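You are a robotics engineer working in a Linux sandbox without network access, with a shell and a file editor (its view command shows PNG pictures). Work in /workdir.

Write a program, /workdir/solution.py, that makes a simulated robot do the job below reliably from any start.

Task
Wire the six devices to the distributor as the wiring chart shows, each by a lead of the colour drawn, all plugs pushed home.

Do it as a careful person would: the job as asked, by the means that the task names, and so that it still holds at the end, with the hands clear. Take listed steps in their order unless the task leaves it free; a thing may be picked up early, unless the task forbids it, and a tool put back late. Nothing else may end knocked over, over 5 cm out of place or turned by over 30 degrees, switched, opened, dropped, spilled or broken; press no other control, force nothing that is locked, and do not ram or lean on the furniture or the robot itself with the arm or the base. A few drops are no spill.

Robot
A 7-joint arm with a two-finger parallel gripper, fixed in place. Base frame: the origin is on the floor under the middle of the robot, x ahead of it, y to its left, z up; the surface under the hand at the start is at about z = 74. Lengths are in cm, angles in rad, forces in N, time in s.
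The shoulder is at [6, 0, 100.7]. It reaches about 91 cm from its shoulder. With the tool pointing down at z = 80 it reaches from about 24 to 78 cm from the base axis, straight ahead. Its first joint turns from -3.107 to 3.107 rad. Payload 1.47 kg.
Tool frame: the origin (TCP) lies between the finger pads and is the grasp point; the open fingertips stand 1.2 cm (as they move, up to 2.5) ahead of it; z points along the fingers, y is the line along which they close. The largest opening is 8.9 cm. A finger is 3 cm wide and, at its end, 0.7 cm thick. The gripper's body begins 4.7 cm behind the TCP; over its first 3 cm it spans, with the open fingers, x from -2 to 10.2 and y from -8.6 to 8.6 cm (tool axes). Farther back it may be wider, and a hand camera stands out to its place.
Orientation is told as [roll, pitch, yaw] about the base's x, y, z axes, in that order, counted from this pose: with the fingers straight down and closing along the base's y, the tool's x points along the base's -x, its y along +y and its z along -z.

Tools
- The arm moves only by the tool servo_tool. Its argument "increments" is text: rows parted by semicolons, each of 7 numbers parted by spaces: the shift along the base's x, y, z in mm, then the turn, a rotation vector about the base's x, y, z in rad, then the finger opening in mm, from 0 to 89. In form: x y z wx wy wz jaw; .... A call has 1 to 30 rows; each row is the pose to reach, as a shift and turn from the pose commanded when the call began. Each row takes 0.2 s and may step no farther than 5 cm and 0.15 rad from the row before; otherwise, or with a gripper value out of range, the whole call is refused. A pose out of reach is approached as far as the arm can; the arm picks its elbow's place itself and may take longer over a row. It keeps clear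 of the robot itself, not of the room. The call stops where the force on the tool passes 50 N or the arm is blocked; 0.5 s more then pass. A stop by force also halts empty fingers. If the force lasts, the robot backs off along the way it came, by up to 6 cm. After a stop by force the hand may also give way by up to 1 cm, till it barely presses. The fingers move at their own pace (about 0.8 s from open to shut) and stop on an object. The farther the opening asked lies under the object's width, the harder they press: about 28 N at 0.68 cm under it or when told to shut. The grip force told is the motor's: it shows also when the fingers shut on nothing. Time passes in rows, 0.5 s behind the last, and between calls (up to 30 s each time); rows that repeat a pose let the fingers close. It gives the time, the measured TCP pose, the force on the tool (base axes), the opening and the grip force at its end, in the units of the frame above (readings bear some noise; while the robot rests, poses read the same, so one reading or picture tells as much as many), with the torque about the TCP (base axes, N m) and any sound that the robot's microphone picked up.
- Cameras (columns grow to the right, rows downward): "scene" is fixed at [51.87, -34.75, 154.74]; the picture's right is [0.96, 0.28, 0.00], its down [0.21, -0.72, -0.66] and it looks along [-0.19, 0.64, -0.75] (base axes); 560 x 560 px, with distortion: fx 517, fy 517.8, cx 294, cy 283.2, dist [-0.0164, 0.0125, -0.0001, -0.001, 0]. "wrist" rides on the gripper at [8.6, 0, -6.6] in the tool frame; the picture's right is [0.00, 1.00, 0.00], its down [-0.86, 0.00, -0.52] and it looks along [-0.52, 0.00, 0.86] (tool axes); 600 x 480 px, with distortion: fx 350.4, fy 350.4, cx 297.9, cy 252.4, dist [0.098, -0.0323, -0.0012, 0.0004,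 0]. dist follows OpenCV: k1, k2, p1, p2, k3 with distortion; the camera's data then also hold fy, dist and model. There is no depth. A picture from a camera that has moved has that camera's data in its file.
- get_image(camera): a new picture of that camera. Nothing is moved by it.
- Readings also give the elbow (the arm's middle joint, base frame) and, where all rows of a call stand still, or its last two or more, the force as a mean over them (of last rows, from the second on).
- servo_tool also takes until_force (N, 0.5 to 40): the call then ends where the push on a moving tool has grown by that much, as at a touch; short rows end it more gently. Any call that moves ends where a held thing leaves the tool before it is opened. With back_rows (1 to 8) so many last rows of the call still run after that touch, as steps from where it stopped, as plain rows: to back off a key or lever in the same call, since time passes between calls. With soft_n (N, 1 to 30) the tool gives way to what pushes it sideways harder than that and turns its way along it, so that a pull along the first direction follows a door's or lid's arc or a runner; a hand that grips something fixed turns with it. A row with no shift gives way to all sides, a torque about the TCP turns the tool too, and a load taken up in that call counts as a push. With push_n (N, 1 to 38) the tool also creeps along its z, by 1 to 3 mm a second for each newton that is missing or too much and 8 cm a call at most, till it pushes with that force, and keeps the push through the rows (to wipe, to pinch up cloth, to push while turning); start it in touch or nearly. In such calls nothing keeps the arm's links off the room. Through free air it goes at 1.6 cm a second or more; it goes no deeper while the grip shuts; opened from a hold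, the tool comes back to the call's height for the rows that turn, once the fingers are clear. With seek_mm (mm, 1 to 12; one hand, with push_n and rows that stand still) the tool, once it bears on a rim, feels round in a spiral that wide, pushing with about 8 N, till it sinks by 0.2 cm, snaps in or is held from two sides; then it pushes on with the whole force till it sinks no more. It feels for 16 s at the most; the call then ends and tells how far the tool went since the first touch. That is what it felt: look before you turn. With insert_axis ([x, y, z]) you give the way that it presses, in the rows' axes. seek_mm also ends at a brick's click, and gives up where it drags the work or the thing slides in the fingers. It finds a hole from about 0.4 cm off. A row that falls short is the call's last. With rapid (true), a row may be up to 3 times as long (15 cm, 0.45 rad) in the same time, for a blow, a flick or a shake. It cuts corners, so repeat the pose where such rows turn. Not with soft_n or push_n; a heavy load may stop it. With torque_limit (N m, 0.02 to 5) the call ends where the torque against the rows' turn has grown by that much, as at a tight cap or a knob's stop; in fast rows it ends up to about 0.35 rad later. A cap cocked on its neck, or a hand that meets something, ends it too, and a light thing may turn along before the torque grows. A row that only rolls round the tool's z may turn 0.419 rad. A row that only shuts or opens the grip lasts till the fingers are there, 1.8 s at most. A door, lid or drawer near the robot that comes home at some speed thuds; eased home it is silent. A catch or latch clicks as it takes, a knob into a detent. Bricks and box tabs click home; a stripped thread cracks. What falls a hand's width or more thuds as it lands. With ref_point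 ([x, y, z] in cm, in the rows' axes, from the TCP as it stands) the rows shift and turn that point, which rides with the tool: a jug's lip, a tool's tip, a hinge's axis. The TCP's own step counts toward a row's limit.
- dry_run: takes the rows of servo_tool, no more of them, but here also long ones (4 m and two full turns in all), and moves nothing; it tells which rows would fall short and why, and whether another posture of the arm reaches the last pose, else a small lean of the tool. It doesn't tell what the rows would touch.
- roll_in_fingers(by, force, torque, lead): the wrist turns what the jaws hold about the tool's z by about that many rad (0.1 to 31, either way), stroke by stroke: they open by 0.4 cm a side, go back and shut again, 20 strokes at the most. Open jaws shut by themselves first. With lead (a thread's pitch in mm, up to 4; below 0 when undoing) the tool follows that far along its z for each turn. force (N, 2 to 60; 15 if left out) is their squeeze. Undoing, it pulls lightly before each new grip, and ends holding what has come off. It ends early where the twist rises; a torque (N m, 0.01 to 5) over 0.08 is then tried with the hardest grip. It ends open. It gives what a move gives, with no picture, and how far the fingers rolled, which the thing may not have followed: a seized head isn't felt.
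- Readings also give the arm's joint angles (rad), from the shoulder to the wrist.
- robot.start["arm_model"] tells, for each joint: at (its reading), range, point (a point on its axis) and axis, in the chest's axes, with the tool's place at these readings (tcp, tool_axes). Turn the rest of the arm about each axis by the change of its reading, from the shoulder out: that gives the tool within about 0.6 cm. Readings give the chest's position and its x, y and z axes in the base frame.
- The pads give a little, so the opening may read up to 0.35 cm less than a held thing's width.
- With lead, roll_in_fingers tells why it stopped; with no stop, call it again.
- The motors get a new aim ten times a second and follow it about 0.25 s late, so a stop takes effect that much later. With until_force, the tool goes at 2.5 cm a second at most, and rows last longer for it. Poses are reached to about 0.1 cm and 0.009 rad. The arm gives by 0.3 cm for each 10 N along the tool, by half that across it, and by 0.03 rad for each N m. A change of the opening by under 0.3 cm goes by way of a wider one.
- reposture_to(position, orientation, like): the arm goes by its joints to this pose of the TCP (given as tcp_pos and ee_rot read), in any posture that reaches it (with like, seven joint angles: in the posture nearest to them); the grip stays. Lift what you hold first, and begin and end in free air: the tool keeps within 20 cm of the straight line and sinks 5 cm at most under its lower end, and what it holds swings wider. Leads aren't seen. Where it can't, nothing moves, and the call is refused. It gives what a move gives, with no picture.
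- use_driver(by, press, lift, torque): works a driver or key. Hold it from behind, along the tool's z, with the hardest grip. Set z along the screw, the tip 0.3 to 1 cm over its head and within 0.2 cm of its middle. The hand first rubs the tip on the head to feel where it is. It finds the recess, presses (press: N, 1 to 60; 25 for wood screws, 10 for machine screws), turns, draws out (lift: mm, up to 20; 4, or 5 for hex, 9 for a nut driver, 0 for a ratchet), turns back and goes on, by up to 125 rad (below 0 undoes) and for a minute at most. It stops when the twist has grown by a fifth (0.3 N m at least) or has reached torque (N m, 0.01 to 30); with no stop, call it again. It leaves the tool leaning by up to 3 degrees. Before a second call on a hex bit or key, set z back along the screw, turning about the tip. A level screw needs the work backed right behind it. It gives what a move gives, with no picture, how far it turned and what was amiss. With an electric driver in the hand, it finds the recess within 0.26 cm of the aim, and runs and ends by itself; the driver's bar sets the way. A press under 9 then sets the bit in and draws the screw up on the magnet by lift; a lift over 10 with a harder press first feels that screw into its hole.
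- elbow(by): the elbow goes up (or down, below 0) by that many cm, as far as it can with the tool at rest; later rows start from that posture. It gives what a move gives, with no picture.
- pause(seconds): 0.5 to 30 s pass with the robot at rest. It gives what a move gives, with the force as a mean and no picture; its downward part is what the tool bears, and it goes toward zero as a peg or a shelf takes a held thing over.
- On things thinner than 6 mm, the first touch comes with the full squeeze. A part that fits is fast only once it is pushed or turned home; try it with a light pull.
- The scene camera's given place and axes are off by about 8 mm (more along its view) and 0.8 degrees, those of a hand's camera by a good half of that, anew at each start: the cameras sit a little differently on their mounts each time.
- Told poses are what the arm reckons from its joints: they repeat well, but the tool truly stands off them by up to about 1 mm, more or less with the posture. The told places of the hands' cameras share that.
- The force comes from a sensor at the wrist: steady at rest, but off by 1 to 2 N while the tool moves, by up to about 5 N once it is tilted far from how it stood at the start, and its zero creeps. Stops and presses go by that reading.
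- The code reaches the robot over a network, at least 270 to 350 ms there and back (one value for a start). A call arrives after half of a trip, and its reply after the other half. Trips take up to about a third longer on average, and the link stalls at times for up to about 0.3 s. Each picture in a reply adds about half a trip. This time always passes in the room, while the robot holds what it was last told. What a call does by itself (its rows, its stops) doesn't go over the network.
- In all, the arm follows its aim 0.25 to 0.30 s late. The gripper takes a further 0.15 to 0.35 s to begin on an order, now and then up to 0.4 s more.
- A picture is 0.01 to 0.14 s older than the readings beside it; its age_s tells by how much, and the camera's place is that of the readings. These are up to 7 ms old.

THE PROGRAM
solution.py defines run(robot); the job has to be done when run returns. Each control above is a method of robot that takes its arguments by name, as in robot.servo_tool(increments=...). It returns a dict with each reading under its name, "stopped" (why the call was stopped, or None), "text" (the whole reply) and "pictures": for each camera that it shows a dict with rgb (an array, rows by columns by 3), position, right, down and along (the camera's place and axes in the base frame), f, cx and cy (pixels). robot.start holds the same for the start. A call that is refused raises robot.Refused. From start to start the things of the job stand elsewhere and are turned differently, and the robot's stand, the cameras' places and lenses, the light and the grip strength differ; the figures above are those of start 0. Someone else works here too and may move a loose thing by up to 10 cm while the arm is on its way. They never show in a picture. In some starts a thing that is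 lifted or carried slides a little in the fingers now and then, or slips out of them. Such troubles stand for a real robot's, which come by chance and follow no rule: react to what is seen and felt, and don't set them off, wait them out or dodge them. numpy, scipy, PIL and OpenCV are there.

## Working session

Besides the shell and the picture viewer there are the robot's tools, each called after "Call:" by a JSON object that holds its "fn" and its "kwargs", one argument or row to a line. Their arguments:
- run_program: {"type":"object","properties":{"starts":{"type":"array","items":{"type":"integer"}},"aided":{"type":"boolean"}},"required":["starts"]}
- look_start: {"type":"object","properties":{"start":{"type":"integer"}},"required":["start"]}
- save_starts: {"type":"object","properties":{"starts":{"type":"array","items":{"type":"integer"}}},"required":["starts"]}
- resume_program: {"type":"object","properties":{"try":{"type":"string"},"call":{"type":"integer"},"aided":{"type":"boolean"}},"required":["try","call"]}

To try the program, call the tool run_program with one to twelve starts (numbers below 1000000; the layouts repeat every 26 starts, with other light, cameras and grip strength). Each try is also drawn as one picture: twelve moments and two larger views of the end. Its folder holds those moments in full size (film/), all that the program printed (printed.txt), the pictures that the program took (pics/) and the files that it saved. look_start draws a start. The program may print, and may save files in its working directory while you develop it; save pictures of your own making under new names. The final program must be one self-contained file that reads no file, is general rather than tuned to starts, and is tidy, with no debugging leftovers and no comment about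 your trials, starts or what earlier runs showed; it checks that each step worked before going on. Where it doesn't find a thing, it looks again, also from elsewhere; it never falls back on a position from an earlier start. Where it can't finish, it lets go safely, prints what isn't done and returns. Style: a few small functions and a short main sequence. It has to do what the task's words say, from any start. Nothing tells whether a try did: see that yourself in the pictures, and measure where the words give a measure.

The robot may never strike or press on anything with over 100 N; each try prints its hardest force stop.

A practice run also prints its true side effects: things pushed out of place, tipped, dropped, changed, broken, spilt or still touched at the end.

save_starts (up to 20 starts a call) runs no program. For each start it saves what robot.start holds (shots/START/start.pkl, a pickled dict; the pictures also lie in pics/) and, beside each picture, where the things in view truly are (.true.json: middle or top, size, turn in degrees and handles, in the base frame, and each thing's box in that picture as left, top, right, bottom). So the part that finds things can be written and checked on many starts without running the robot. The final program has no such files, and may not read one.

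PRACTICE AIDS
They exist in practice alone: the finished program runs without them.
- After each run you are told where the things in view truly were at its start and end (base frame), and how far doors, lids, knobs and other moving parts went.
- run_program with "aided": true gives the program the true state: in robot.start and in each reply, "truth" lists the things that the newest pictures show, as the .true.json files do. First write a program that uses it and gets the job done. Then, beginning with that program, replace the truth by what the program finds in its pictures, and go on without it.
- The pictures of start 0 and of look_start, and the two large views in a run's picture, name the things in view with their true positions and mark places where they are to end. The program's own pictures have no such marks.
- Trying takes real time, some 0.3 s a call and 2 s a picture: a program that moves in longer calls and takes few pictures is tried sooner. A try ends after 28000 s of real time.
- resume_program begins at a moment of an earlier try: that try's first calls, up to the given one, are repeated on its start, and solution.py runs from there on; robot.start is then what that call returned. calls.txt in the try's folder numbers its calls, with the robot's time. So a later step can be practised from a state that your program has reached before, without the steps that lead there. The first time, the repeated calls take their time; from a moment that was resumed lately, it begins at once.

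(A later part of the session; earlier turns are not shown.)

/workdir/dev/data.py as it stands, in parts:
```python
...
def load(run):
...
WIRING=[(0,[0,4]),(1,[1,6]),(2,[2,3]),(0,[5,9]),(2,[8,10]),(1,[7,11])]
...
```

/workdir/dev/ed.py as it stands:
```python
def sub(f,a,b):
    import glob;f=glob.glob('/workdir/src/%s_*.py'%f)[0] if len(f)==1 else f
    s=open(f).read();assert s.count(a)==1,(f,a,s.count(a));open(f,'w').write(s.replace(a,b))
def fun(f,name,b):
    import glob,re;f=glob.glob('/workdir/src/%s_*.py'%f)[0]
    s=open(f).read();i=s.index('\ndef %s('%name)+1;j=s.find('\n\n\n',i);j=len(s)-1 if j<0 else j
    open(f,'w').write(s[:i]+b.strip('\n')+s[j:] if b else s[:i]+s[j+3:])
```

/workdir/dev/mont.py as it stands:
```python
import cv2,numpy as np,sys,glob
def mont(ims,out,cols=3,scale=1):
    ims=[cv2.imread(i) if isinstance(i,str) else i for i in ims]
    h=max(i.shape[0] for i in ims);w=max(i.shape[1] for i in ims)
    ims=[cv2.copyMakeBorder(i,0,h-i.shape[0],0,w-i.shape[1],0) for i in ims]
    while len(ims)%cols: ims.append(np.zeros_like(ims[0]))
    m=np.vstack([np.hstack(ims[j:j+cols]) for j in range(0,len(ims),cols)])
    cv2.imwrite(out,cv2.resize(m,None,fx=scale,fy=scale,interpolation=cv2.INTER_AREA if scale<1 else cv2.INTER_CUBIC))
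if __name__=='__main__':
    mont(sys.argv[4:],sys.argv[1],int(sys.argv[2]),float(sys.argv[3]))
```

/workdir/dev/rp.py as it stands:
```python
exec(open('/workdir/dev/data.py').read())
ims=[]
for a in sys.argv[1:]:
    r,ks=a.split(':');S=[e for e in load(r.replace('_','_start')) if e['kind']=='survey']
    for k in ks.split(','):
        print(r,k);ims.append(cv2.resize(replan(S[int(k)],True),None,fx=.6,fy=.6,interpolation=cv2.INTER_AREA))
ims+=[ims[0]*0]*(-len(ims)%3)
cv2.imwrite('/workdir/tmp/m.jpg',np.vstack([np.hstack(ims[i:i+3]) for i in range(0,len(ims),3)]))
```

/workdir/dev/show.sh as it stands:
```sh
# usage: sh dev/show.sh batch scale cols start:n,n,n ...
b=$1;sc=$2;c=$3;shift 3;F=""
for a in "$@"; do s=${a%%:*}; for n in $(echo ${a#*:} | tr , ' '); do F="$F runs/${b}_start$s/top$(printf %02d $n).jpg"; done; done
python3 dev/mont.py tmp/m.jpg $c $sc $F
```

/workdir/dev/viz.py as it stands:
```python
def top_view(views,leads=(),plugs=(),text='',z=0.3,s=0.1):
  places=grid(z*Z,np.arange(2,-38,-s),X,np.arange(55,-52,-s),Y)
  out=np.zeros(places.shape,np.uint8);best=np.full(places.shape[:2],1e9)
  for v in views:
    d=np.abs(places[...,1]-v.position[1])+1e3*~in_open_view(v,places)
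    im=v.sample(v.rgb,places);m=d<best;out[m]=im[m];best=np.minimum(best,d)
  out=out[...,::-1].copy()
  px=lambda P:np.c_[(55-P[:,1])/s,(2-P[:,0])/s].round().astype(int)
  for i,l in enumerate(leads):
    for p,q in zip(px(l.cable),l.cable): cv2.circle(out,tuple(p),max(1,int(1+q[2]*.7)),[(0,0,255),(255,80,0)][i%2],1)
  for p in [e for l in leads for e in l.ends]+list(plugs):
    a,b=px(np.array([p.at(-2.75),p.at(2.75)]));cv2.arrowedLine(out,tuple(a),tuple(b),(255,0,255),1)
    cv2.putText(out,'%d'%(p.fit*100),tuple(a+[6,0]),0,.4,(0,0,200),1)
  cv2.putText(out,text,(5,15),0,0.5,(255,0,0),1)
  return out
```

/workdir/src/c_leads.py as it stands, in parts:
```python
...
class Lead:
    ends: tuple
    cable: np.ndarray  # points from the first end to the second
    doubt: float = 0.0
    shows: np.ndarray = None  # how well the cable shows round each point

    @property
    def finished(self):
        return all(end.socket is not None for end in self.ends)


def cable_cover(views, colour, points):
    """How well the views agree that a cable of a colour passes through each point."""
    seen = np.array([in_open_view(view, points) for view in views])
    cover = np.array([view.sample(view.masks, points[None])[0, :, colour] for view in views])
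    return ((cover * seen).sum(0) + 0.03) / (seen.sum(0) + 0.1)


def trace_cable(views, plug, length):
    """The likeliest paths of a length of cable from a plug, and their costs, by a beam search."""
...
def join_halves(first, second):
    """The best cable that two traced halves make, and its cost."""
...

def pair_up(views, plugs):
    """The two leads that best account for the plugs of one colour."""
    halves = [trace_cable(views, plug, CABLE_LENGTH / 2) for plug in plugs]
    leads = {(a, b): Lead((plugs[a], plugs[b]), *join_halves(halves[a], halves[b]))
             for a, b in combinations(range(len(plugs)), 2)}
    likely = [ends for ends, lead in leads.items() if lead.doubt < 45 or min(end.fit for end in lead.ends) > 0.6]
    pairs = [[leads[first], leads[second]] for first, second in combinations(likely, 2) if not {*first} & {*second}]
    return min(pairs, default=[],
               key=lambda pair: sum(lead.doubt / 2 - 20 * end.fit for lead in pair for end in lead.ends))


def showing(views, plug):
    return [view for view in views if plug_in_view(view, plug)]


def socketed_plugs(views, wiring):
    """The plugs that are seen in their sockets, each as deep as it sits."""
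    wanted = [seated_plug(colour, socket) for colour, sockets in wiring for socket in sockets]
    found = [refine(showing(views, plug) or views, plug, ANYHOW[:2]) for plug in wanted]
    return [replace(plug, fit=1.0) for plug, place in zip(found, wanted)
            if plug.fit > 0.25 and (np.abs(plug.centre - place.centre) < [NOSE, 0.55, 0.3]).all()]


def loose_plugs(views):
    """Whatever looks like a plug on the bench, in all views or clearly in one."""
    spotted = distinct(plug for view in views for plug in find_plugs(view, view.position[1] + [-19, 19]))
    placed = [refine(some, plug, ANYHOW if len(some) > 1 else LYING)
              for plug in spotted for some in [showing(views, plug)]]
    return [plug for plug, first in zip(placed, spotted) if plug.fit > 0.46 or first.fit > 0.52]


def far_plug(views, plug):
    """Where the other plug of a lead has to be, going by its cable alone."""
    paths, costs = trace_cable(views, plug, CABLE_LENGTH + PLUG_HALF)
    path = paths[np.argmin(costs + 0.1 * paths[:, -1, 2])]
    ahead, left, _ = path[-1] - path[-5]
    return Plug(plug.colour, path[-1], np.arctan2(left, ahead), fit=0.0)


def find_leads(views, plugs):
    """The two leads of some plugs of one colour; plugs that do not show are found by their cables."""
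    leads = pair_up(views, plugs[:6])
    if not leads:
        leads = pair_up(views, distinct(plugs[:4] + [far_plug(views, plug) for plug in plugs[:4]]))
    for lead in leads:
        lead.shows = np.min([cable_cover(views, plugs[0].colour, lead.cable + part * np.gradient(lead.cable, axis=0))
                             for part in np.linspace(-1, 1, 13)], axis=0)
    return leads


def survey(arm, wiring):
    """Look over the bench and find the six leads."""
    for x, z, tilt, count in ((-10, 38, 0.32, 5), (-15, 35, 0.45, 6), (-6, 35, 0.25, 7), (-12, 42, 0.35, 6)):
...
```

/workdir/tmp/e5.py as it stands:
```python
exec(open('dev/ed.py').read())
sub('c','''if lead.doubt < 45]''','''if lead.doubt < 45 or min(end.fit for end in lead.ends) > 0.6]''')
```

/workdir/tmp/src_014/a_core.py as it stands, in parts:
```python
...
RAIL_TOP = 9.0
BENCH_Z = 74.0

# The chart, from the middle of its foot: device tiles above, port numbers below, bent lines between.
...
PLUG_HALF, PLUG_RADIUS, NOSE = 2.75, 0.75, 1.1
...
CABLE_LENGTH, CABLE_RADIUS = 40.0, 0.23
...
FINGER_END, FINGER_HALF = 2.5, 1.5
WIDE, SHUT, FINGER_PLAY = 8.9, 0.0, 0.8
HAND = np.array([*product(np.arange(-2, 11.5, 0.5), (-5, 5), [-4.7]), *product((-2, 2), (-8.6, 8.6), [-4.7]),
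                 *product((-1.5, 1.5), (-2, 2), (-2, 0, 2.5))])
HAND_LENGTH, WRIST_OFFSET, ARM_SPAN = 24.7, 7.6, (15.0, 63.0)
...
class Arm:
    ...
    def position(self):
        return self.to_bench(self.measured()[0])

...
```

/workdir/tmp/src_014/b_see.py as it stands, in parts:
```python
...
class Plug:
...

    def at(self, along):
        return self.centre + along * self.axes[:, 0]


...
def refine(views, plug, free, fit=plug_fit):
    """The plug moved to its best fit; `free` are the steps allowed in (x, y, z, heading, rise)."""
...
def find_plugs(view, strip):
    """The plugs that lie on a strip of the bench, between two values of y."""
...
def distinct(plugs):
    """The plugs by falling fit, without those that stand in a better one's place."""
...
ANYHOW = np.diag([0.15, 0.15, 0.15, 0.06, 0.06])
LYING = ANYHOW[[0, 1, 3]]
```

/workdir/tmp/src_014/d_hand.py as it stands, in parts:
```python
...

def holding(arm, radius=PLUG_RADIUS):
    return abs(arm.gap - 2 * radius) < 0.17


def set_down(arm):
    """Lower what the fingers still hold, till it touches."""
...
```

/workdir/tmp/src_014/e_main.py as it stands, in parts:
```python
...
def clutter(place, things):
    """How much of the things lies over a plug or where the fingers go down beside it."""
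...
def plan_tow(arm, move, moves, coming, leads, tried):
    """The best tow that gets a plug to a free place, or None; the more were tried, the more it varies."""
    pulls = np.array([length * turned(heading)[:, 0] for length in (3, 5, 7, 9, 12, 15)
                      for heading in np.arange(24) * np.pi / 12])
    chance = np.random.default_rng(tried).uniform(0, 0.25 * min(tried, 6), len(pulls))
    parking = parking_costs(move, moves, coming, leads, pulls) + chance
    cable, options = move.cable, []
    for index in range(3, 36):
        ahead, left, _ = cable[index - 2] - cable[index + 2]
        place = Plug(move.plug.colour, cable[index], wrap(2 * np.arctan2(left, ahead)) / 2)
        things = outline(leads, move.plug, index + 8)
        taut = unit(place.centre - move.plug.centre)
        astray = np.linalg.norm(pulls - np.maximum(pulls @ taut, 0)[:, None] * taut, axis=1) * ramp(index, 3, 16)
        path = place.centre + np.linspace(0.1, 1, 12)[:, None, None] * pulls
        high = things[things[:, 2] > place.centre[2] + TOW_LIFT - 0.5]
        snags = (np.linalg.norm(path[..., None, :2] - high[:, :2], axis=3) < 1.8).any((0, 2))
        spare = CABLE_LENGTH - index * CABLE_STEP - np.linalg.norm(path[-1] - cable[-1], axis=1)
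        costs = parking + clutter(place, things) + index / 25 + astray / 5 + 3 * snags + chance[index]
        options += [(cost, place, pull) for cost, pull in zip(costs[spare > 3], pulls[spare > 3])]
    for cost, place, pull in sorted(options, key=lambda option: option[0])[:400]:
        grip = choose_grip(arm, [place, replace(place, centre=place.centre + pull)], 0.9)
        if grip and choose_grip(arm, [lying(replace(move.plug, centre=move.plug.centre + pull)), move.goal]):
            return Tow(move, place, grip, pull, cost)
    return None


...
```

```bash
cd /workdir; F=""; for s in $(seq 116 127); do F="$F $(ls runs/014_start$s/top*.jpg | tail -1)"; done; python3 dev/mont.py tmp/m.jpg 3 0.6 $F; for s in 119 120 121 124 125 126; do echo == $s; grep -B3 "MISSED\|HEARD\|STOPPED" runs/014_start$s/log.txt | grep -v "^--" | grep "MISSED\|HEARD\|STOPPED\|over\|down\|shut\|tow " | cut -c1-110 | tail -24; done
```

```text
== 119
 207    down [ 0.03 -0.02  0.81] f[0.07 0.35 0.6 ]
 207    MISSED something lies in the fingers' way
== 120
 564    MISSED the fingers did not get a clean hold
 588    cable [-0.38 -0.11  0.02] cover 0.25
 588    MISSED the cable is no longer where it was seen
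 610    cable [0.   0.   0.02] cover 0.28
 610    MISSED the cable is no longer where it was seen
 633    cable [0.   0.   0.02] cover 0.20
 633    MISSED the cable is no longer where it was seen
 656    cable [-0.29 -0.07  0.02] cover 0.22
 656    MISSED the cable is no longer where it was seen
 679    cable [0.03 0.1  0.02] cover 0.74
 685    down [-0.03 -0.02  0.96] f[-0.57 -0.14  1.1 ]
 685    MISSED something lies in the fingers' way
 709    cable [0.   0.   0.02] cover 0.49
 714    down [-0.02  0.04  0.02] f[-0.14  0.28  0.1 ]
 715    shut gap 0.00 [-0.02  0.04  0.03] f[0.   0.42 0.  ]
 715    MISSED the fingers did not get a clean hold
 739    cable [-0.09 -0.04  0.02] cover 0.24
 739    MISSED the cable is no longer where it was seen
 761    cable [0.   0.   0.02] cover 0.27
 761    MISSED the cable is no longer where it was seen
 784    cable [0.   0.   0.02] cover 0.23
 784    MISSED the cable is no longer where it was seen
 806    cable [0.   0.   0.02] cover 0.21
 806    MISSED the cable is no longer where it was seen
== 121
 762    down [0.02 0.04 0.87] f[-0.92 -0.92 -0.8 ]
 762    MISSED something lies in the fingers' way
 826    down [ 0.06 -0.02  1.2 ] f[-1.27 -0.28 -0.1 ]
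 826    MISSED something lies in the fingers' way
 850    cable [-0.07  0.07 -0.15] cover 0.64
 855    down [-0.07  0.06  0.04] f[-0.92 -0.64 -0.8 ]
 856    shut gap 0.00 [-0.07  0.05  0.04] f[-0.78 -0.78 -0.9 ]
 856    MISSED the fingers did not get a clean hold
 917    down [-0.01  0.01 -0.03] f[-0.49 -0.64 -0.4 ]
 918    shut gap 1.48 [-0.03  0.01 -0.04] f[-0.85 -0.85 -0.4 ]
 919    over gap 0.00 [-10.54 -34.28  10.62] f[-0.49 -0.64 -0.7 ]
 919    MISSED the plug was lost or held up on the way
== 124
 360    down [0.05 0.01 0.07] f[-0.14 -0.42  0.3 ]
 361    shut gap 1.48 [0.05 0.01 0.07] f[-0.28 -0.28  0.1 ]
 362 HEARD thud
 362    over gap 0.00 [-11.9   24.55  15.16] f[-0.57 -0.    0.7 ]
 362    MISSED the plug was lost or held up on the way
 641    shut gap 1.48 [-0.01  0.05  0.02] f[-0.56 -0.99 -0.5 ]
 642    over gap 1.48 [-13.07  -8.29  10.58] f[-0.71 -0.99 -0.5 ]
 643    over gap 1.48 [-15.49 -19.11  10.52] f[ 2.26  1.84 -1.5 ]
 643    MISSED the plug was lost or held up on the way
== 125
 364    cable [ 0.    0.   -2.81] cover 0.24
 364    MISSED the cable is no longer where it was seen
 783    cable [ 0.    0.   -0.16] cover 0.80
 789    down [-0.02  0.05  0.53] f[0.7 0.4 0.7]
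 790    shut gap 0.28 [-0.02  0.04  0.53] f[0.6 0.1 0.2]
 790    MISSED the fingers did not get a clean hold
 814    cable [0.   0.   0.02] cover 0.78
 820    down [-0.02  0.03  0.53] f[ 0.8 -0.   0.6]
 821    shut gap 0.24 [-0.02  0.03  0.52] f[ 0.6 -0.   0.4]
 821    MISSED the fingers did not get a clean hold
 846    cable [0.   0.   0.02] cover 0.78
 852    down [-0.01  0.    0.52] f[0.6 0.1 0.8]
 853    shut gap 0.28 [-0.02 -0.01  0.52] f[0.5 0.2 0.6]
 853    MISSED the fingers did not get a clean hold
 878    cable [0.   0.   0.02] cover 0.80
 884    down [ 0.04 -0.01  0.53] f[0.5 0.3 0.8]
 885    shut gap 0.28 [0.01 0.   0.53] f[0.8 0.2 0.2]
 885    MISSED the fingers did not get a clean hold
== 126
 596    down [-0.07 -0.13  3.93] f[-2.1 -0.   1. ]
 596    MISSED something lies in the fingers' way
 622    down [-0.1  -0.06  3.8 ] f[-3.3  -0.31  2.  ]
 622    MISSED something lies in the fingers' way
 649    down [-0.08 -0.19  3.67] f[-3.   -0.81  1.7 ]
 649    MISSED something lies in the fingers' way
```

View /workdir/tmp/m.jpg

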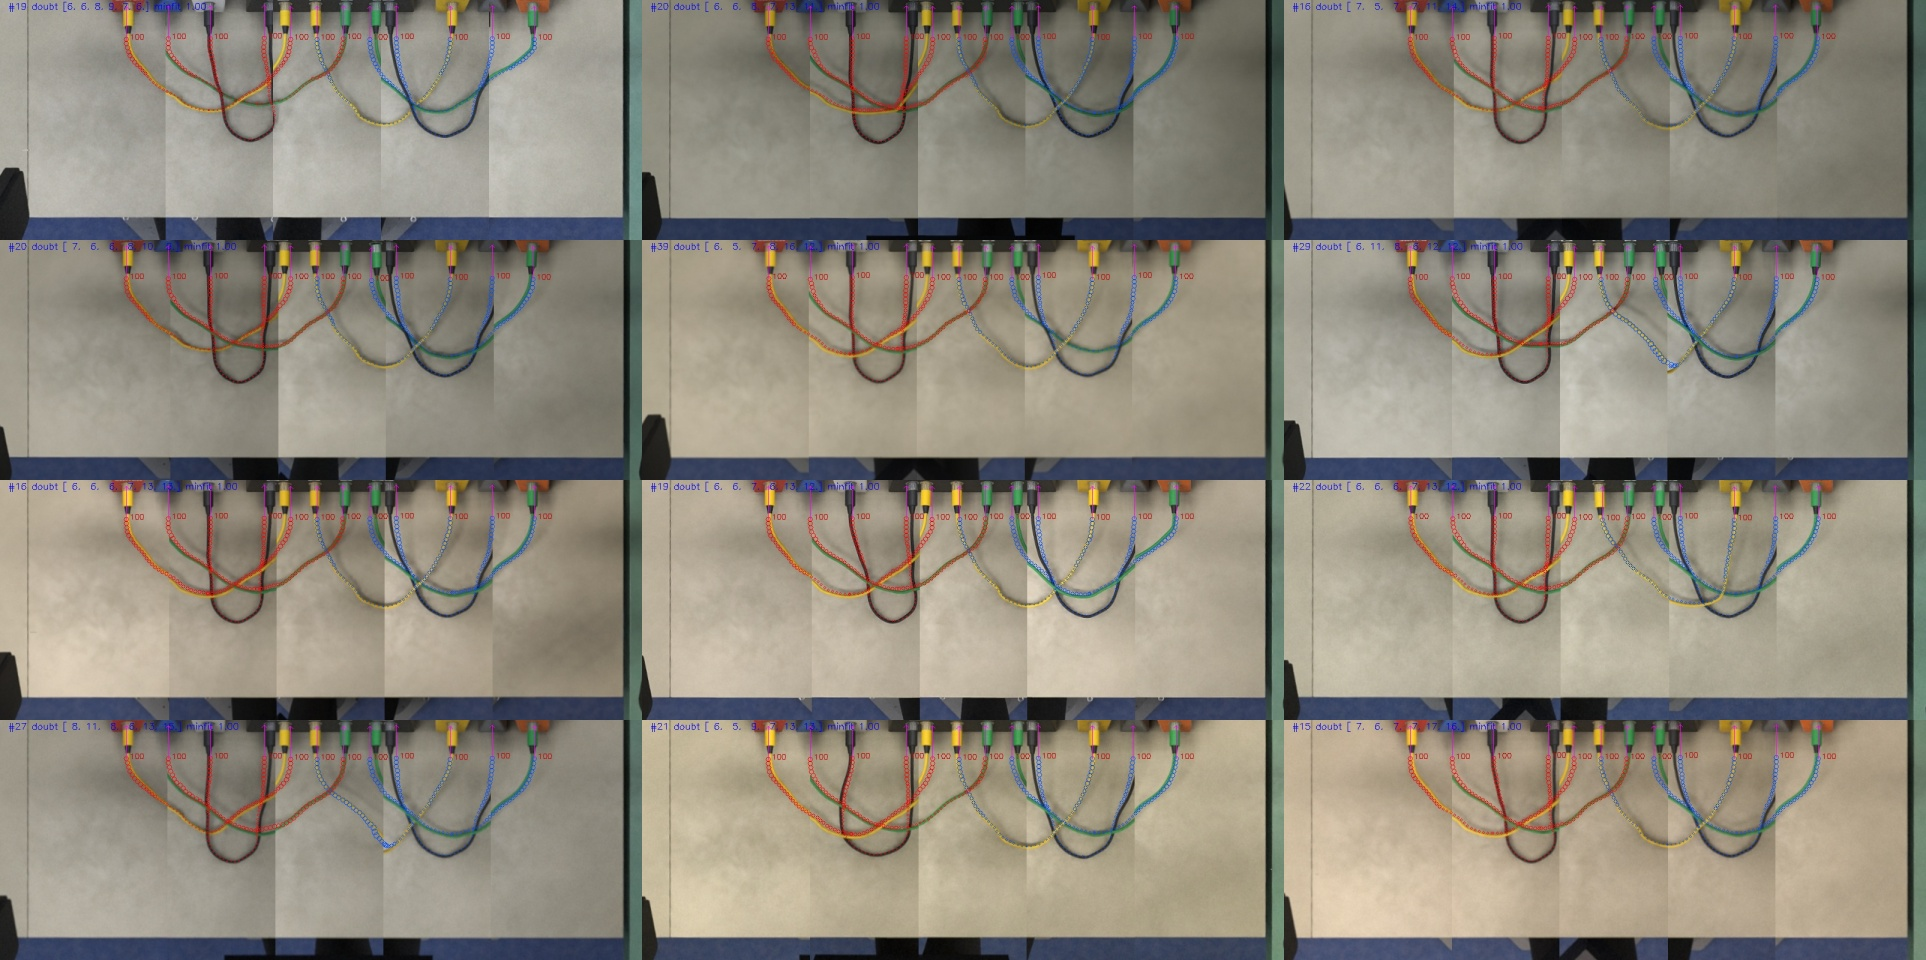

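```bash
cd /workdir && awk '$1>=440 && $1<=900' runs/014_start120/log.txt | grep "survey\|TOW" | cut -c1-130 | head -24; echo; awk '$1>=700 && $1<=940' runs/014_start125/log.txt | grep "survey\|TOW\|shut" | cut -c1-130; echo;  awk '$1>=560 && $1<=700' runs/014_start126/log.txt | grep "survey\|TOW\|plan\|close" | cut -c1-130
```

```text
 441 survey  #10 doubt [ 6.  6.  7.  5. 16. 24.] minfit 0.67
 486 survey  #11 doubt [ 6.  7.  6.  5. 16. 10.] minfit 0.00
 529 survey  #12 doubt [ 6.  7.  6.  6. 16.  7.] minfit 0.00
 552 survey  #13 doubt [ 6.  7.  6.  6. 16.  8.] minfit 0.00
 552 TOW black [-47.35 -11.94   0.23] at [-47.42 -16.83   0.23] by [3. 0. 0.] cost 3.2 tilt 0.10
 582 survey  #14 doubt [ 6.  7.  7.  6. 16.  8.] minfit 0.00
 582 TOW black [-47.15  -9.97   0.23] at [-44.55 -18.77   0.23] by [ 0.78 -2.9   0.  ] cost 3.5 tilt 0.10
 604 survey  #15 doubt [ 6.  7.  6.  6. 16.  8.] minfit 0.00
 604 TOW black [-47.63 -10.51   0.23] at [-46.2  -18.13   0.23] by [ 0.78 -2.9   0.  ] cost 3.5 tilt 0.10
 627 survey  #16 doubt [ 6.  8.  7.  6. 16.  8.] minfit 0.00
 627 TOW black [-47.77 -10.29   0.23] at [-45.57 -17.72   0.23] by [ 1.5 -2.6  0. ] cost 3.5 tilt 0.10
 650 survey  #17 doubt [ 6.  8.  6.  6. 16.  8.] minfit 0.00
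 650 TOW black [-47.04 -10.32   0.23] at [-45.23 -17.86   0.23] by [-0. -3.  0.] cost 3.7 tilt 0.10
 673 survey  #18 doubt [ 6.  8.  6.  6. 16.  8.] minfit 0.00
 673 TOW yellow [ -9.87 -28.56   0.74] at [-25.42 -20.46   0.23] by [-4.83 -1.29  0.  ] cost 2.9 tilt 0.10
 703 survey  #19 doubt [ 7.  7.  6.  6. 16.  8.] minfit 0.00
 703 TOW black [-47.74 -12.44   0.23] at [-47.82 -18.05   0.23] by [ 0.78 -2.9   0.  ] cost 3.4 tilt 0.10
 733 survey  #20 doubt [ 6.  8.  6.  6. 16.  8.] minfit 0.00
 733 TOW black [-47.34  -8.74   0.34] at [-44.49 -18.2    0.23] by [-1.5 -2.6  0. ] cost 3.8 tilt 0.10
 755 survey  #21 doubt [ 6.  7.  7.  6. 17.  8.] minfit 0.00
 755 TOW black [-47.44  -9.61   0.23] at [-44.54 -19.03   0.23] by [ 2.9  -0.78  0.  ] cost 4.2 tilt 0.10
 778 survey  #22 doubt [ 6.  8.  6.  6. 16.  8.] minfit 0.00
 778 TOW black [-47.43 -10.5    0.23] at [-45.45 -18.73   0.23] by [ 1.29 -4.83  0.  ] cost 3.8 tilt 0.10
 800 survey  #23 doubt [ 6.  7.  7.  6. 16.  8.] minfit 0.00

 732 survey  #18 doubt [ 8. 11.  5.  6. 10. 11.] minfit 0.65
 744    shut gap 1.47 [0.02 0.01 0.  ] f[ 0.4 -0.   0.7]
 777 survey  #19 doubt [ 8.  9.  7.  6. 13. 11.] minfit 0.67
 777 TOW green [-10.41  -6.07   0.73] at [-22.24  -8.04   0.41] by [-6.06  3.5   0.  ] cost 1.5 tilt 0.10
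 790    shut gap 0.28 [-0.02  0.04  0.53] f[0.6 0.1 0.2]
 808 survey  #20 doubt [ 8.  9.  7.  6. 12. 11.] minfit 0.67
 808 TOW green [-10.42  -6.06   0.74] at [-22.86  -8.24   0.23] by [-6.76  1.81  0.  ] cost 1.7 tilt 0.10
 821    shut gap 0.24 [-0.02  0.03  0.52] f[ 0.6 -0.   0.4]
 840 survey  #21 doubt [ 8.  9.  7.  6. 12. 11.] minfit 0.68
 840 TOW green [-10.45  -6.06   0.73] at [-22.91  -8.26   0.23] by [-6.76  1.81  0.  ] cost 1.8 tilt 0.10
 853    shut gap 0.28 [-0.02 -0.01  0.52] f[0.5 0.2 0.6]
 872 survey  #22 doubt [ 8. 11.  7.  6. 12. 11.] minfit 0.68
 872 TOW green [-10.51  -6.04   0.71] at [-22.31  -8.03   0.23] by [-6.06  3.5   0.  ] cost 2.4 tilt 0.10
 885    shut gap 0.28 [0.01 0.   0.53] f[0.8 0.2 0.2]
 904 survey  #23 doubt [ 8. 10.  7.  6. 13. 12.] minfit 0.68
 904 TOW green [-10.51  -6.07   0.7 ] at [-23.74  -8.33   0.23] by [-4.95  4.95  0.  ] cost 2.6 tilt 0.10
 917    shut gap 0.32 [0.06 0.03 0.51] f[0.7 0.5 0.5]
 939 survey  #24 doubt [ 8.  9.  7.  5. 12. 11.] minfit 0.55
 939 TOW green [-15.48  -4.23   0.7 ] at [-21.04  -3.63   0.71] by [-1.5  2.6  0. ] cost 0.4 tilt 0.10

 587 survey  #13 doubt [ 6.  7.  7.  6. 13. 13.] minfit 0.68
 587 plan yellow [ -4.14 -29.71   0.72] h-0.52 r0.01 -> 5 diff 2.2 wanted [5]
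 593    close [0.05 0.01 0.77] -0.00 -0.00 fit 0.68>0.72 tilt 0.40 0.0
 613 survey  #14 doubt [ 6.  7.  8.  6. 13. 12.] minfit 0.68
 613 plan yellow [ -4.1  -29.7    0.65] h-0.52 r0.02 -> 5 diff 2.5 wanted [5]
 619    close [0.02 0.01 0.8 ] 0.00 -0.01 fit 0.68>0.72 tilt 0.40 0.0
 640 survey  #15 doubt [ 6.  8.  7.  6. 13. 13.] minfit 0.70
 640 plan yellow [ -4.11 -29.69   0.68] h-0.52 r0.01 -> 5 diff 2.7 wanted [5]
 646    close [0.02 0.01 0.78] -0.00 -0.01 fit 0.70>0.73 tilt 0.40 0.0
 667 survey  #16 doubt [ 6.  9.  7.  6. 13. 13.] minfit 0.71
 667 plan yellow [ -4.11 -29.71   0.67] h-0.52 r0.02 -> 5 diff 3.0 wanted [5]
 667 TOW yellow [ -4.11 -29.71   0.67] at [-23.34 -23.75   0.23] by [ -3.11 -11.59   0.  ] cost 7.1 tilt 0.10
```

```bash
cd /workdir && sh dev/show.sh 014 0.6 3 120:1,8,9,10,11,13,18,25,26 125:19 126:12,13 ; python3 - <<'E'
exec(open('/workdir/dev/data.py').read())
S=[e for e in load('014_start120') if e['kind']=='survey']
cv2.imwrite('tmp/n.jpg',np.hstack([v.rgb[...,::-1] for v in S[13]['views'] if -40<v.position[1]<5]))
E
```

```text
(no output)
```

View /workdir/tmp/m.jpg

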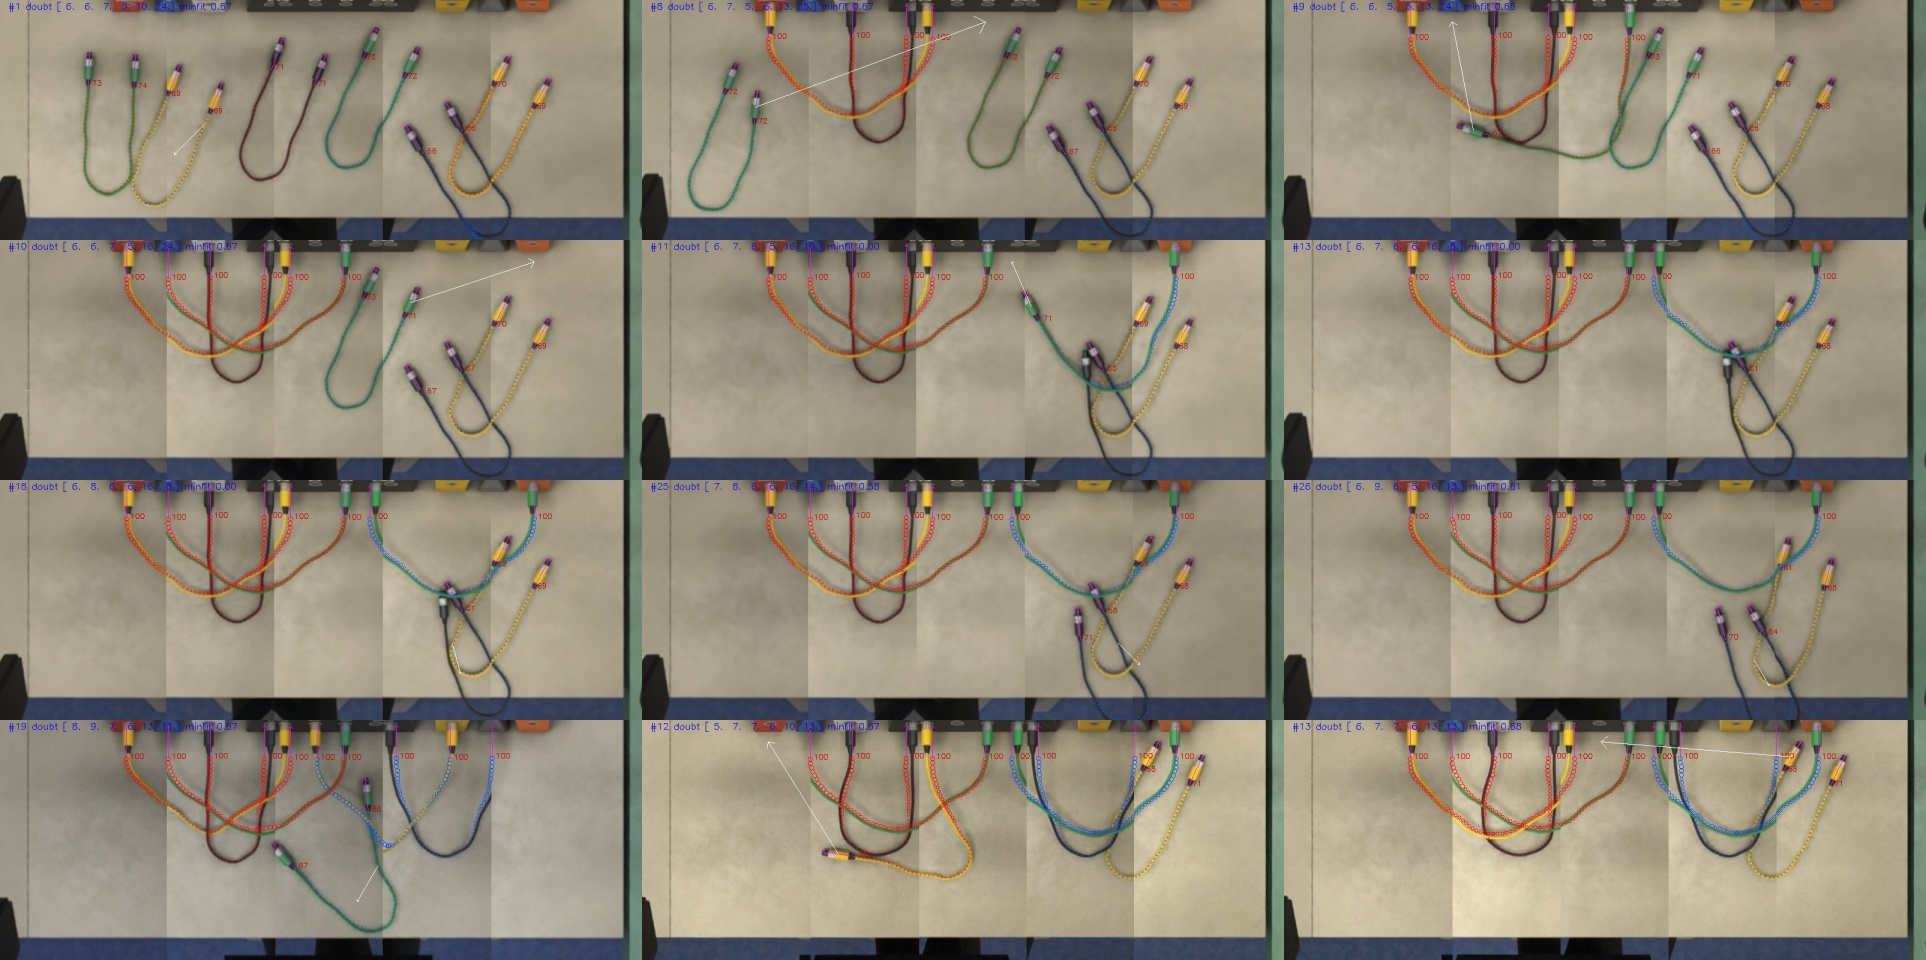

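View /workdir/tmp/n.jpg

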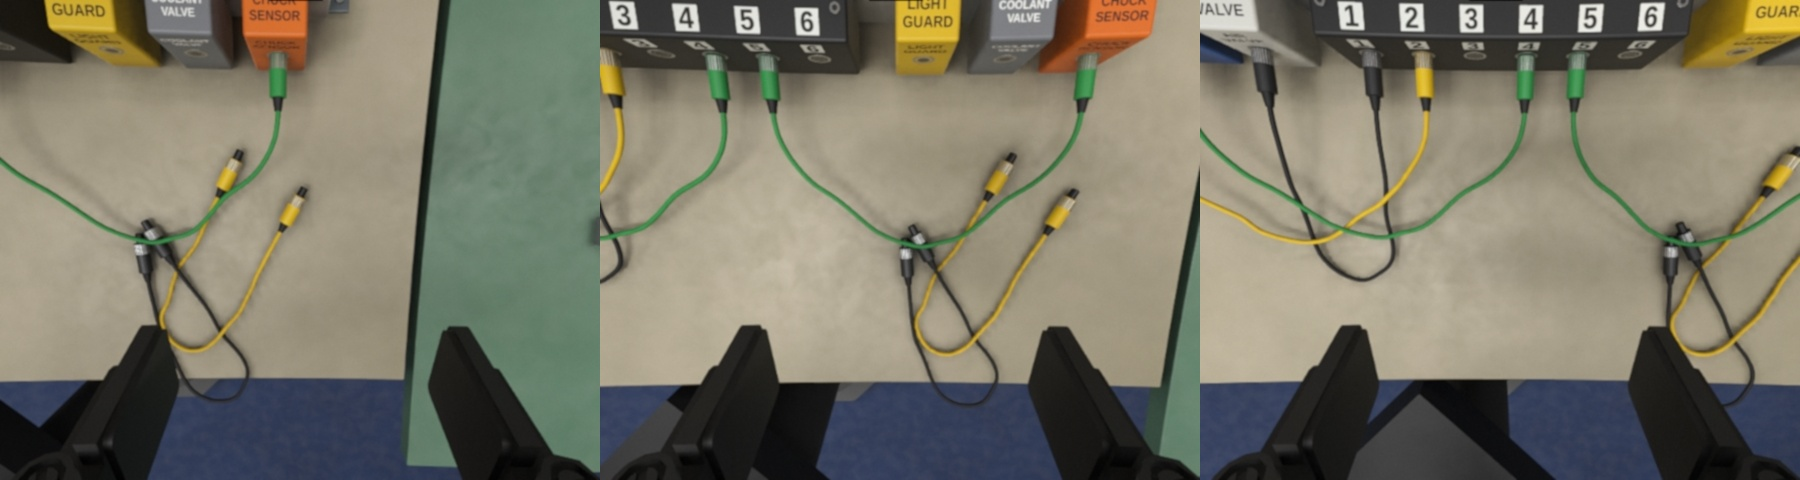

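```bash
cd /workdir && python3 - <<'E'
exec(open('/workdir/dev/data.py').read())
S=[e for e in load('014_start120') if e['kind']=='survey']
for k in (11,13):
    V=S[k]['views']
    print(k,[(round(v.position[1]),p.centre,round(p.heading,2),round(p.fit,2)) for v in V for p in find_plugs(v,v.position[1]+[-19,19]) if p.colour==2])
    P=[p for p in distinct(socketed_plugs(V,WIRING)+loose_plugs(V)) if p.colour==2]
    print([(p.centre,round(p.heading,2),round(p.fit,2)) for p in P])
    H=[trace_cable(V,p,20) for p in P]
    print({(a,b):round(join_halves(H[a],H[b])[1]) for a,b in combinations(range(len(P)),2)})
E
awk '$1>=777 && $1<=792' runs/014_start125/log.txt; awk '$1>=904 && $1<=960' runs/014_start125/log.txt;  grep -h " shut " runs/01[34]*/log.txt | awk '{print $4}' | sort -n | uniq -c | awk '{printf "%s:%s ",$2,$1}'
```

```text
11 [(-36, array([-30.82, -49.24,   0.75]), np.float64(-3.14), np.float64(0.41)), (-36, array([-27.72, -49.23,   0.75]), np.float64(-3.14), np.float64(0.42)), (-36, array([-26.96, -49.24,   0.75]), np.float64(-3.14), np.float64(0.42)), (-36, array([-22.12, -49.24,   0.75]), np.float64(-3.14), np.float64(0.44)), (-36, array([-19.03, -21.98,   0.75]), np.float64(-2.7), np.float64(0.42)), (-36, array([-18.98, -19.02,   0.75]), np.float64(0.09), np.float64(0.46)), (-36, array([-17.57, -49.22,   0.75]), np.float64(-3.14), np.float64(0.43)), (-36, array([-17.27, -20.67,   0.75]), np.float64(0.5), np.float64(0.51)), (-36, array([-16.15, -49.22,   0.75]), np.float64(-3.14), np.float64(0.43)), (-36, array([-14.67, -49.23,   0.75]), np.float64(-3.13), np.float64(0.44)), (-36, array([-12.37, -49.22,   0.75]), np.float64(-3.13), np.float64(0.44)), (-36, array([ -8.58, -49.22,   0.75]), np.float64(-3.14), np.float64(0.43)), (-36, array([ -5.  , -49.22,   0.75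]), np.float64(-3.14), np.float64(0.44)), (-36, array([ -2.68, -49.23,   0.75]), np.float64(-0.01), np.float64(0.45)), (-18, array([-27.07, -20.04,   0.75]), np.float64(0.2), np.float64(0.36)), (-18, array([-20.28, -19.1 ,   0.75]), np.float64(-2.97), np.float64(0.34)), (-18, array([-18.74, -21.86,   0.75]), np.float64(-2.1), np.float64(0.38)), (-18, array([-18.95, -19.  ,   0.75]), np.float64(0.1), np.float64(0.43)), (-18, array([-17.28, -20.61,   0.75]), np.float64(0.51), np.float64(0.58)), (0, array([-20.22,  17.08,   0.75]), np.float64(-2.19), np.float64(0.38)), (0, array([-18.03,  19.06,   0.75]), np.float64(0.52), np.float64(0.42)), (0, array([-9.05, -9.76,  0.75]), np.float64(-2.62), np.float64(0.35)), (0, array([-2.98, 12.76,  0.75]), np.float64(2.77), np.float64(0.36)), (18, array([-18.02,  19.01,   0.75]), np.float64(0.38), np.float64(0.38)), (18, array([-17.64,  12.03,   0.75]), np.float64(2.95), np.float64(0.31)), (18, array([-3.26, 10.01,  0.75]), np.float64(2.99), np.float64(0.36)), (18, array([-2.28, 20.19,  0.75]), np.float64(-3.04), np.float64(0.42)), (36, array([-2.32, 17.88,  0.75]), np.float64(3.07), np.float64(0.41))]
[(array([-1.49, 19.95,  5.  ]), np.float64(0.0), 1.0), (array([-1.49, 10.97,  5.  ]), np.float64(0.0), 1.0), (array([-17.29, -20.62,   0.67]), np.float64(0.5), np.float64(0.56))]
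{(0, 1): 16, (0, 2): 152, (1, 2): 149}
13 [(-36, array([-31.01, -28.66,   0.75]), np.float64(0.46), np.float64(0.32)), (-36, array([-30.86, -49.26,   0.75]), np.float64(-3.14), np.float64(0.42)), (-36, array([-27.25, -49.26,   0.75]), np.float64(-3.14), np.float64(0.42)), (-36, array([-27.26, -49.26,   0.75]), np.float64(-3.14), np.float64(0.42)), (-36, array([-21.95, -49.25,   0.75]), np.float64(-3.14), np.float64(0.43)), (-36, array([-18.92, -18.89,   0.75]), np.float64(0.1), np.float64(0.45)), (-36, array([-18.68, -22.28,   0.75]), np.float64(-1.85), np.float64(0.39)), (-36, array([-17.56, -19.54,   0.75]), np.float64(-0.03), np.float64(0.42)), (-36, array([-17.  , -49.24,   0.75]), np.float64(-3.14), np.float64(0.43)), (-36, array([-17.29, -20.65,   0.75]), np.float64(0.51), np.float64(0.45)), (-36, array([-14.25, -49.25,   0.75]), np.float64(-3.14), np.float64(0.44)), (-36, array([-13.23, -49.23,   0.75]), np.float64(-3.13), np.float64(0.43)), (-36, array([-11.15, -49.23,   0.75]), np.float64(-3.13), np.float64(0.44)), (-36, array([ -6.69, -49.24,   0.75]), np.float64(-3.14), np.float64(0.44)), (-36, array([ -2.54, -49.24,   0.75]), np.float64(-0.01), np.float64(0.44)), (-18, array([-21.06, -18.61,   0.75]), np.float64(2.8), np.float64(0.37)), (-18, array([-18.98, -18.73,   0.75]), np.float64(0.14), np.float64(0.46)), (-18, array([-18.75, -21.92,   0.75]), np.float64(-1.95), np.float64(0.4)), (-18, array([-17.31, -20.58,   0.75]), np.float64(0.51), np.float64(0.52)), (0, array([-20.26,  17.03,   0.75]), np.float64(-2.17), np.float64(0.38)), (0, array([-18.06,  19.08,   0.75]), np.float64(0.52), np.float64(0.42)), (0, array([-2.98, 12.78,  0.75]), np.float64(2.77), np.float64(0.37)), (18, array([-2.4 , 20.22,  0.75]), np.float64(-3.02), np.float64(0.41)), (36, array([-2.32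, 17.86,  0.75]), np.float64(3.07), np.float64(0.41))]
[(array([-1.48, 19.95,  5.  ]), np.float64(0.0), 1.0), (array([-1.47, 10.98,  5.  ]), np.float64(0.0), 1.0), (array([-17.32, -20.59,   0.69]), np.float64(0.51), np.float64(0.51))]
{(0, 1): 16, (0, 2): 151, (1, 2): 150}
 777 survey  #19 doubt [ 8.  9.  7.  6. 13. 11.] minfit 0.67
 777 plan green [-10.41  -6.07   0.73] h0.09 r0.00 -> 11 diff 1.8 wanted [11]
 777 TOW green [-10.41  -6.07   0.73] at [-22.24  -8.04   0.41] by [-6.06  3.5   0.  ] cost 1.5 tilt 0.10
 783    cable [ 0.    0.   -0.16] cover 0.80
 789    down [-0.02  0.05  0.53] f[0.7 0.4 0.7]
 790    shut gap 0.28 [-0.02  0.04  0.53] f[0.6 0.1 0.2]
 790    MISSED the fingers did not get a clean hold
 904 survey  #23 doubt [ 8. 10.  7.  6. 13. 12.] minfit 0.68
 904 plan green [-10.51  -6.07   0.7 ] h0.15 r-0.00 -> 11 diff 1.8 wanted [11]
 904 TOW green [-10.51  -6.07   0.7 ] at [-23.74  -8.33   0.23] by [-4.95  4.95  0.  ] cost 2.6 tilt 0.10
 910    cable [0.   0.   0.02] cover 0.77
 916    down [ 0.   -0.05  0.55] f[0.8 0.7 0.9]
 917    shut gap 0.32 [0.06 0.03 0.51] f[0.7 0.5 0.5]
 918    tow gap 0.32 [-24.14  -8.87   5.06] f[ 0.4  0.6 -0.1]
 919    tow gap 0.32 [-29.14  -3.93   5.04] f[0.7 0.4 0.2]
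 939 survey  #24 doubt [ 8.  9.  7.  5. 12. 11.] minfit 0.55
 939 plan green [-15.48  -4.23   0.7 ] h-0.13 r-0.00 -> 11 diff 1.9 wanted [11]
 939 TOW green [-15.48  -4.23   0.7 ] at [-21.04  -3.63   0.71] by [-1.5  2.6  0. ] cost 0.4 tilt 0.10
 945    cable [ 0.    0.   -0.26] cover 0.85
 951    down [0.03 0.01 0.45] f[ 0.8 -0.   0.1]
 952    shut gap 0.38 [0.03 0.01 0.46] f[0.8 0.1 0. ]
 953    tow gap 0.38 [-21.65  -3.6    4.9 ] f[ 0.4  0.5 -0.2]
 954    tow gap 0.38 [-23.17  -0.96   4.84] f[ 0.5  0.3 -0.2]
0.00:5 0.24:1 0.28:3 0.30:1 0.31:1 0.32:2 0.35:11 0.36:16 0.37:12 0.38:7 0.39:43 0.40:64 0.41:7 0.42:4 0.43:1 1.47:90 1.48:135 1.49:60 1.50:1 1.51:3 1.52:6 1.53:1 
```

```bash
cd /workdir && cat > tmp/e6.py <<'E'
exec(open('dev/ed.py').read())
sub('a','BENCH_Z = 74.0\n','BENCH_Z, BENCH_FRONT = 74.0, -34.0\n')
sub('a','''WIDE, SHUT, FINGER_PLAY = 8.9, 0.0, 0.8
''','''WIDE, SHUT, FINGER_PLAY = 8.9, 0.0, 0.8
HOLDING_GAPS = {PLUG_RADIUS: (1.33, 1.67), CABLE_RADIUS: (0.2, 0.63)}
''')
fun('d','holding','''
def holding(arm, radius=PLUG_RADIUS):
    least, most = HOLDING_GAPS[radius]
    return least < arm.gap < most
''')
fun('c','loose_plugs','''
def loose_plugs(views):
    """Whatever looks like a plug on the bench, in all views or in one."""
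    spotted = distinct(plug for view in views for plug in find_plugs(view, view.position[1] + [-19, 19]))
    placed = [refine(some, plug, ANYHOW if len(some) > 1 else LYING)
              for plug in spotted for some in [showing(views, plug)]]
    return [replace(plug, fit=max(plug.fit, first.fit - 0.06)) for plug, first in zip(placed, spotted)]
''')
fun('c','pair_up','''
def pair_up(views, plugs):
    """The two leads that best account for the plugs of one colour, each with a clearly seen plug."""
    halves = [trace_cable(views, plug, CABLE_LENGTH / 2) for plug in plugs]
    leads = {(a, b): Lead((plugs[a], plugs[b]), *join_halves(halves[a], halves[b]))
             for a, b in combinations(range(len(plugs)), 2) if plugs[a].clear or plugs[b].clear}
    likely = [ends for ends, lead in leads.items() if lead.doubt < 45 or min(end.fit for end in lead.ends) > 0.6]
    pairs = [[leads[first], leads[second]] for first, second in combinations(likely, 2) if not {*first} & {*second}]
    return min(pairs, default=[],
               key=lambda pair: sum(lead.doubt / 2 - 20 * end.fit for lead in pair for end in lead.ends))
''')
fun('c','find_leads','''
def find_leads(views, plugs):
    """The two leads of some plugs of one colour; plugs that show poorly or not at all are found by their cables."""
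    clear = [plug for plug in plugs if plug.clear]
    leads = pair_up(views, clear[:6])
    if not leads:
        guesses = [far_plug(views, plug) for plug in clear[:4]]
        leads = pair_up(views, distinct(plugs[:20] + [plug for plug in guesses if plug.centre[0] > BENCH_FRONT]))
    for lead in leads:
        lead.shows = np.min([cable_cover(views, plugs[0].colour, lead.cable + part * np.gradient(lead.cable, axis=0))
                             for part in np.linspace(-1, 1, 13)], axis=0)
    return leads
''')
sub('b','''    def at(self, along):
''','''    @property
    def clear(self):
        return self.fit > 0.46

    def at(self, along):
''')
sub('e','''        costs = parking + clutter(place, things) + index / 25 + astray / 5 + 3 * snags + chance[index]
''','''        awkward = clutter(place, things) + index / 25 + max(BENCH_FRONT - place.centre[0], 0) + chance[index]
        costs = parking + awkward + astray / 5 + 3 * snags
''')
E
python3 tmp/e6.py; time python3 dev/rp.py 014_120:11,12,13,18,22 013_104:15
```

```text
014_120 11
   plan green [-9.05 -9.82  0.73] h0.52 r-0.01 -> 7 diff 0.0 wanted [10, 8]
014_120 12
   plan black [-19.06 -18.74   0.69] h0.15 r0.01 -> 8 diff 2.8 wanted [5, 10, 8]
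   TOW black [-19.06 -18.74   0.69] at [-34.23 -21.79   0.59] by [-2.9   0.78  0.  ] cost 1.4 tilt 0.10
014_120 13
   plan black [-19.07 -18.75   0.69] h0.14 r0.01 -> 8 diff 2.9 wanted [5, 10, 8]
   TOW black [-19.07 -18.75   0.69] at [-34.21 -21.84   0.62] by [-2.9   0.78  0.  ] cost 1.4 tilt 0.10
014_120 18
   plan yellow [ -9.87 -28.56   0.74] h-0.50 r-0.00 -> 5 diff 3.2 wanted [5]
014_120 22
   plan black [-19.08 -18.7    0.73] h0.16 r0.03 -> 8 diff 2.6 wanted [5, 10, 8]
   TOW black [-19.08 -18.7    0.73] at [-34.11 -22.01   1.08] by [-2.6  1.5  0. ] cost 1.5 tilt 0.10
013_104 15
   plan yellow [-2.65 11.76  1.17] h0.07 r-0.26 -> 0 diff 8.3 wanted [0]
   TOW yellow [-2.65 11.76  1.17] at [-12.02  11.96   3.51] by [-4.33  2.5   0.  ] cost 12.5 tilt 0.10
real	1m31.363s
user	1m38.015s
sys	0m0.930s
```

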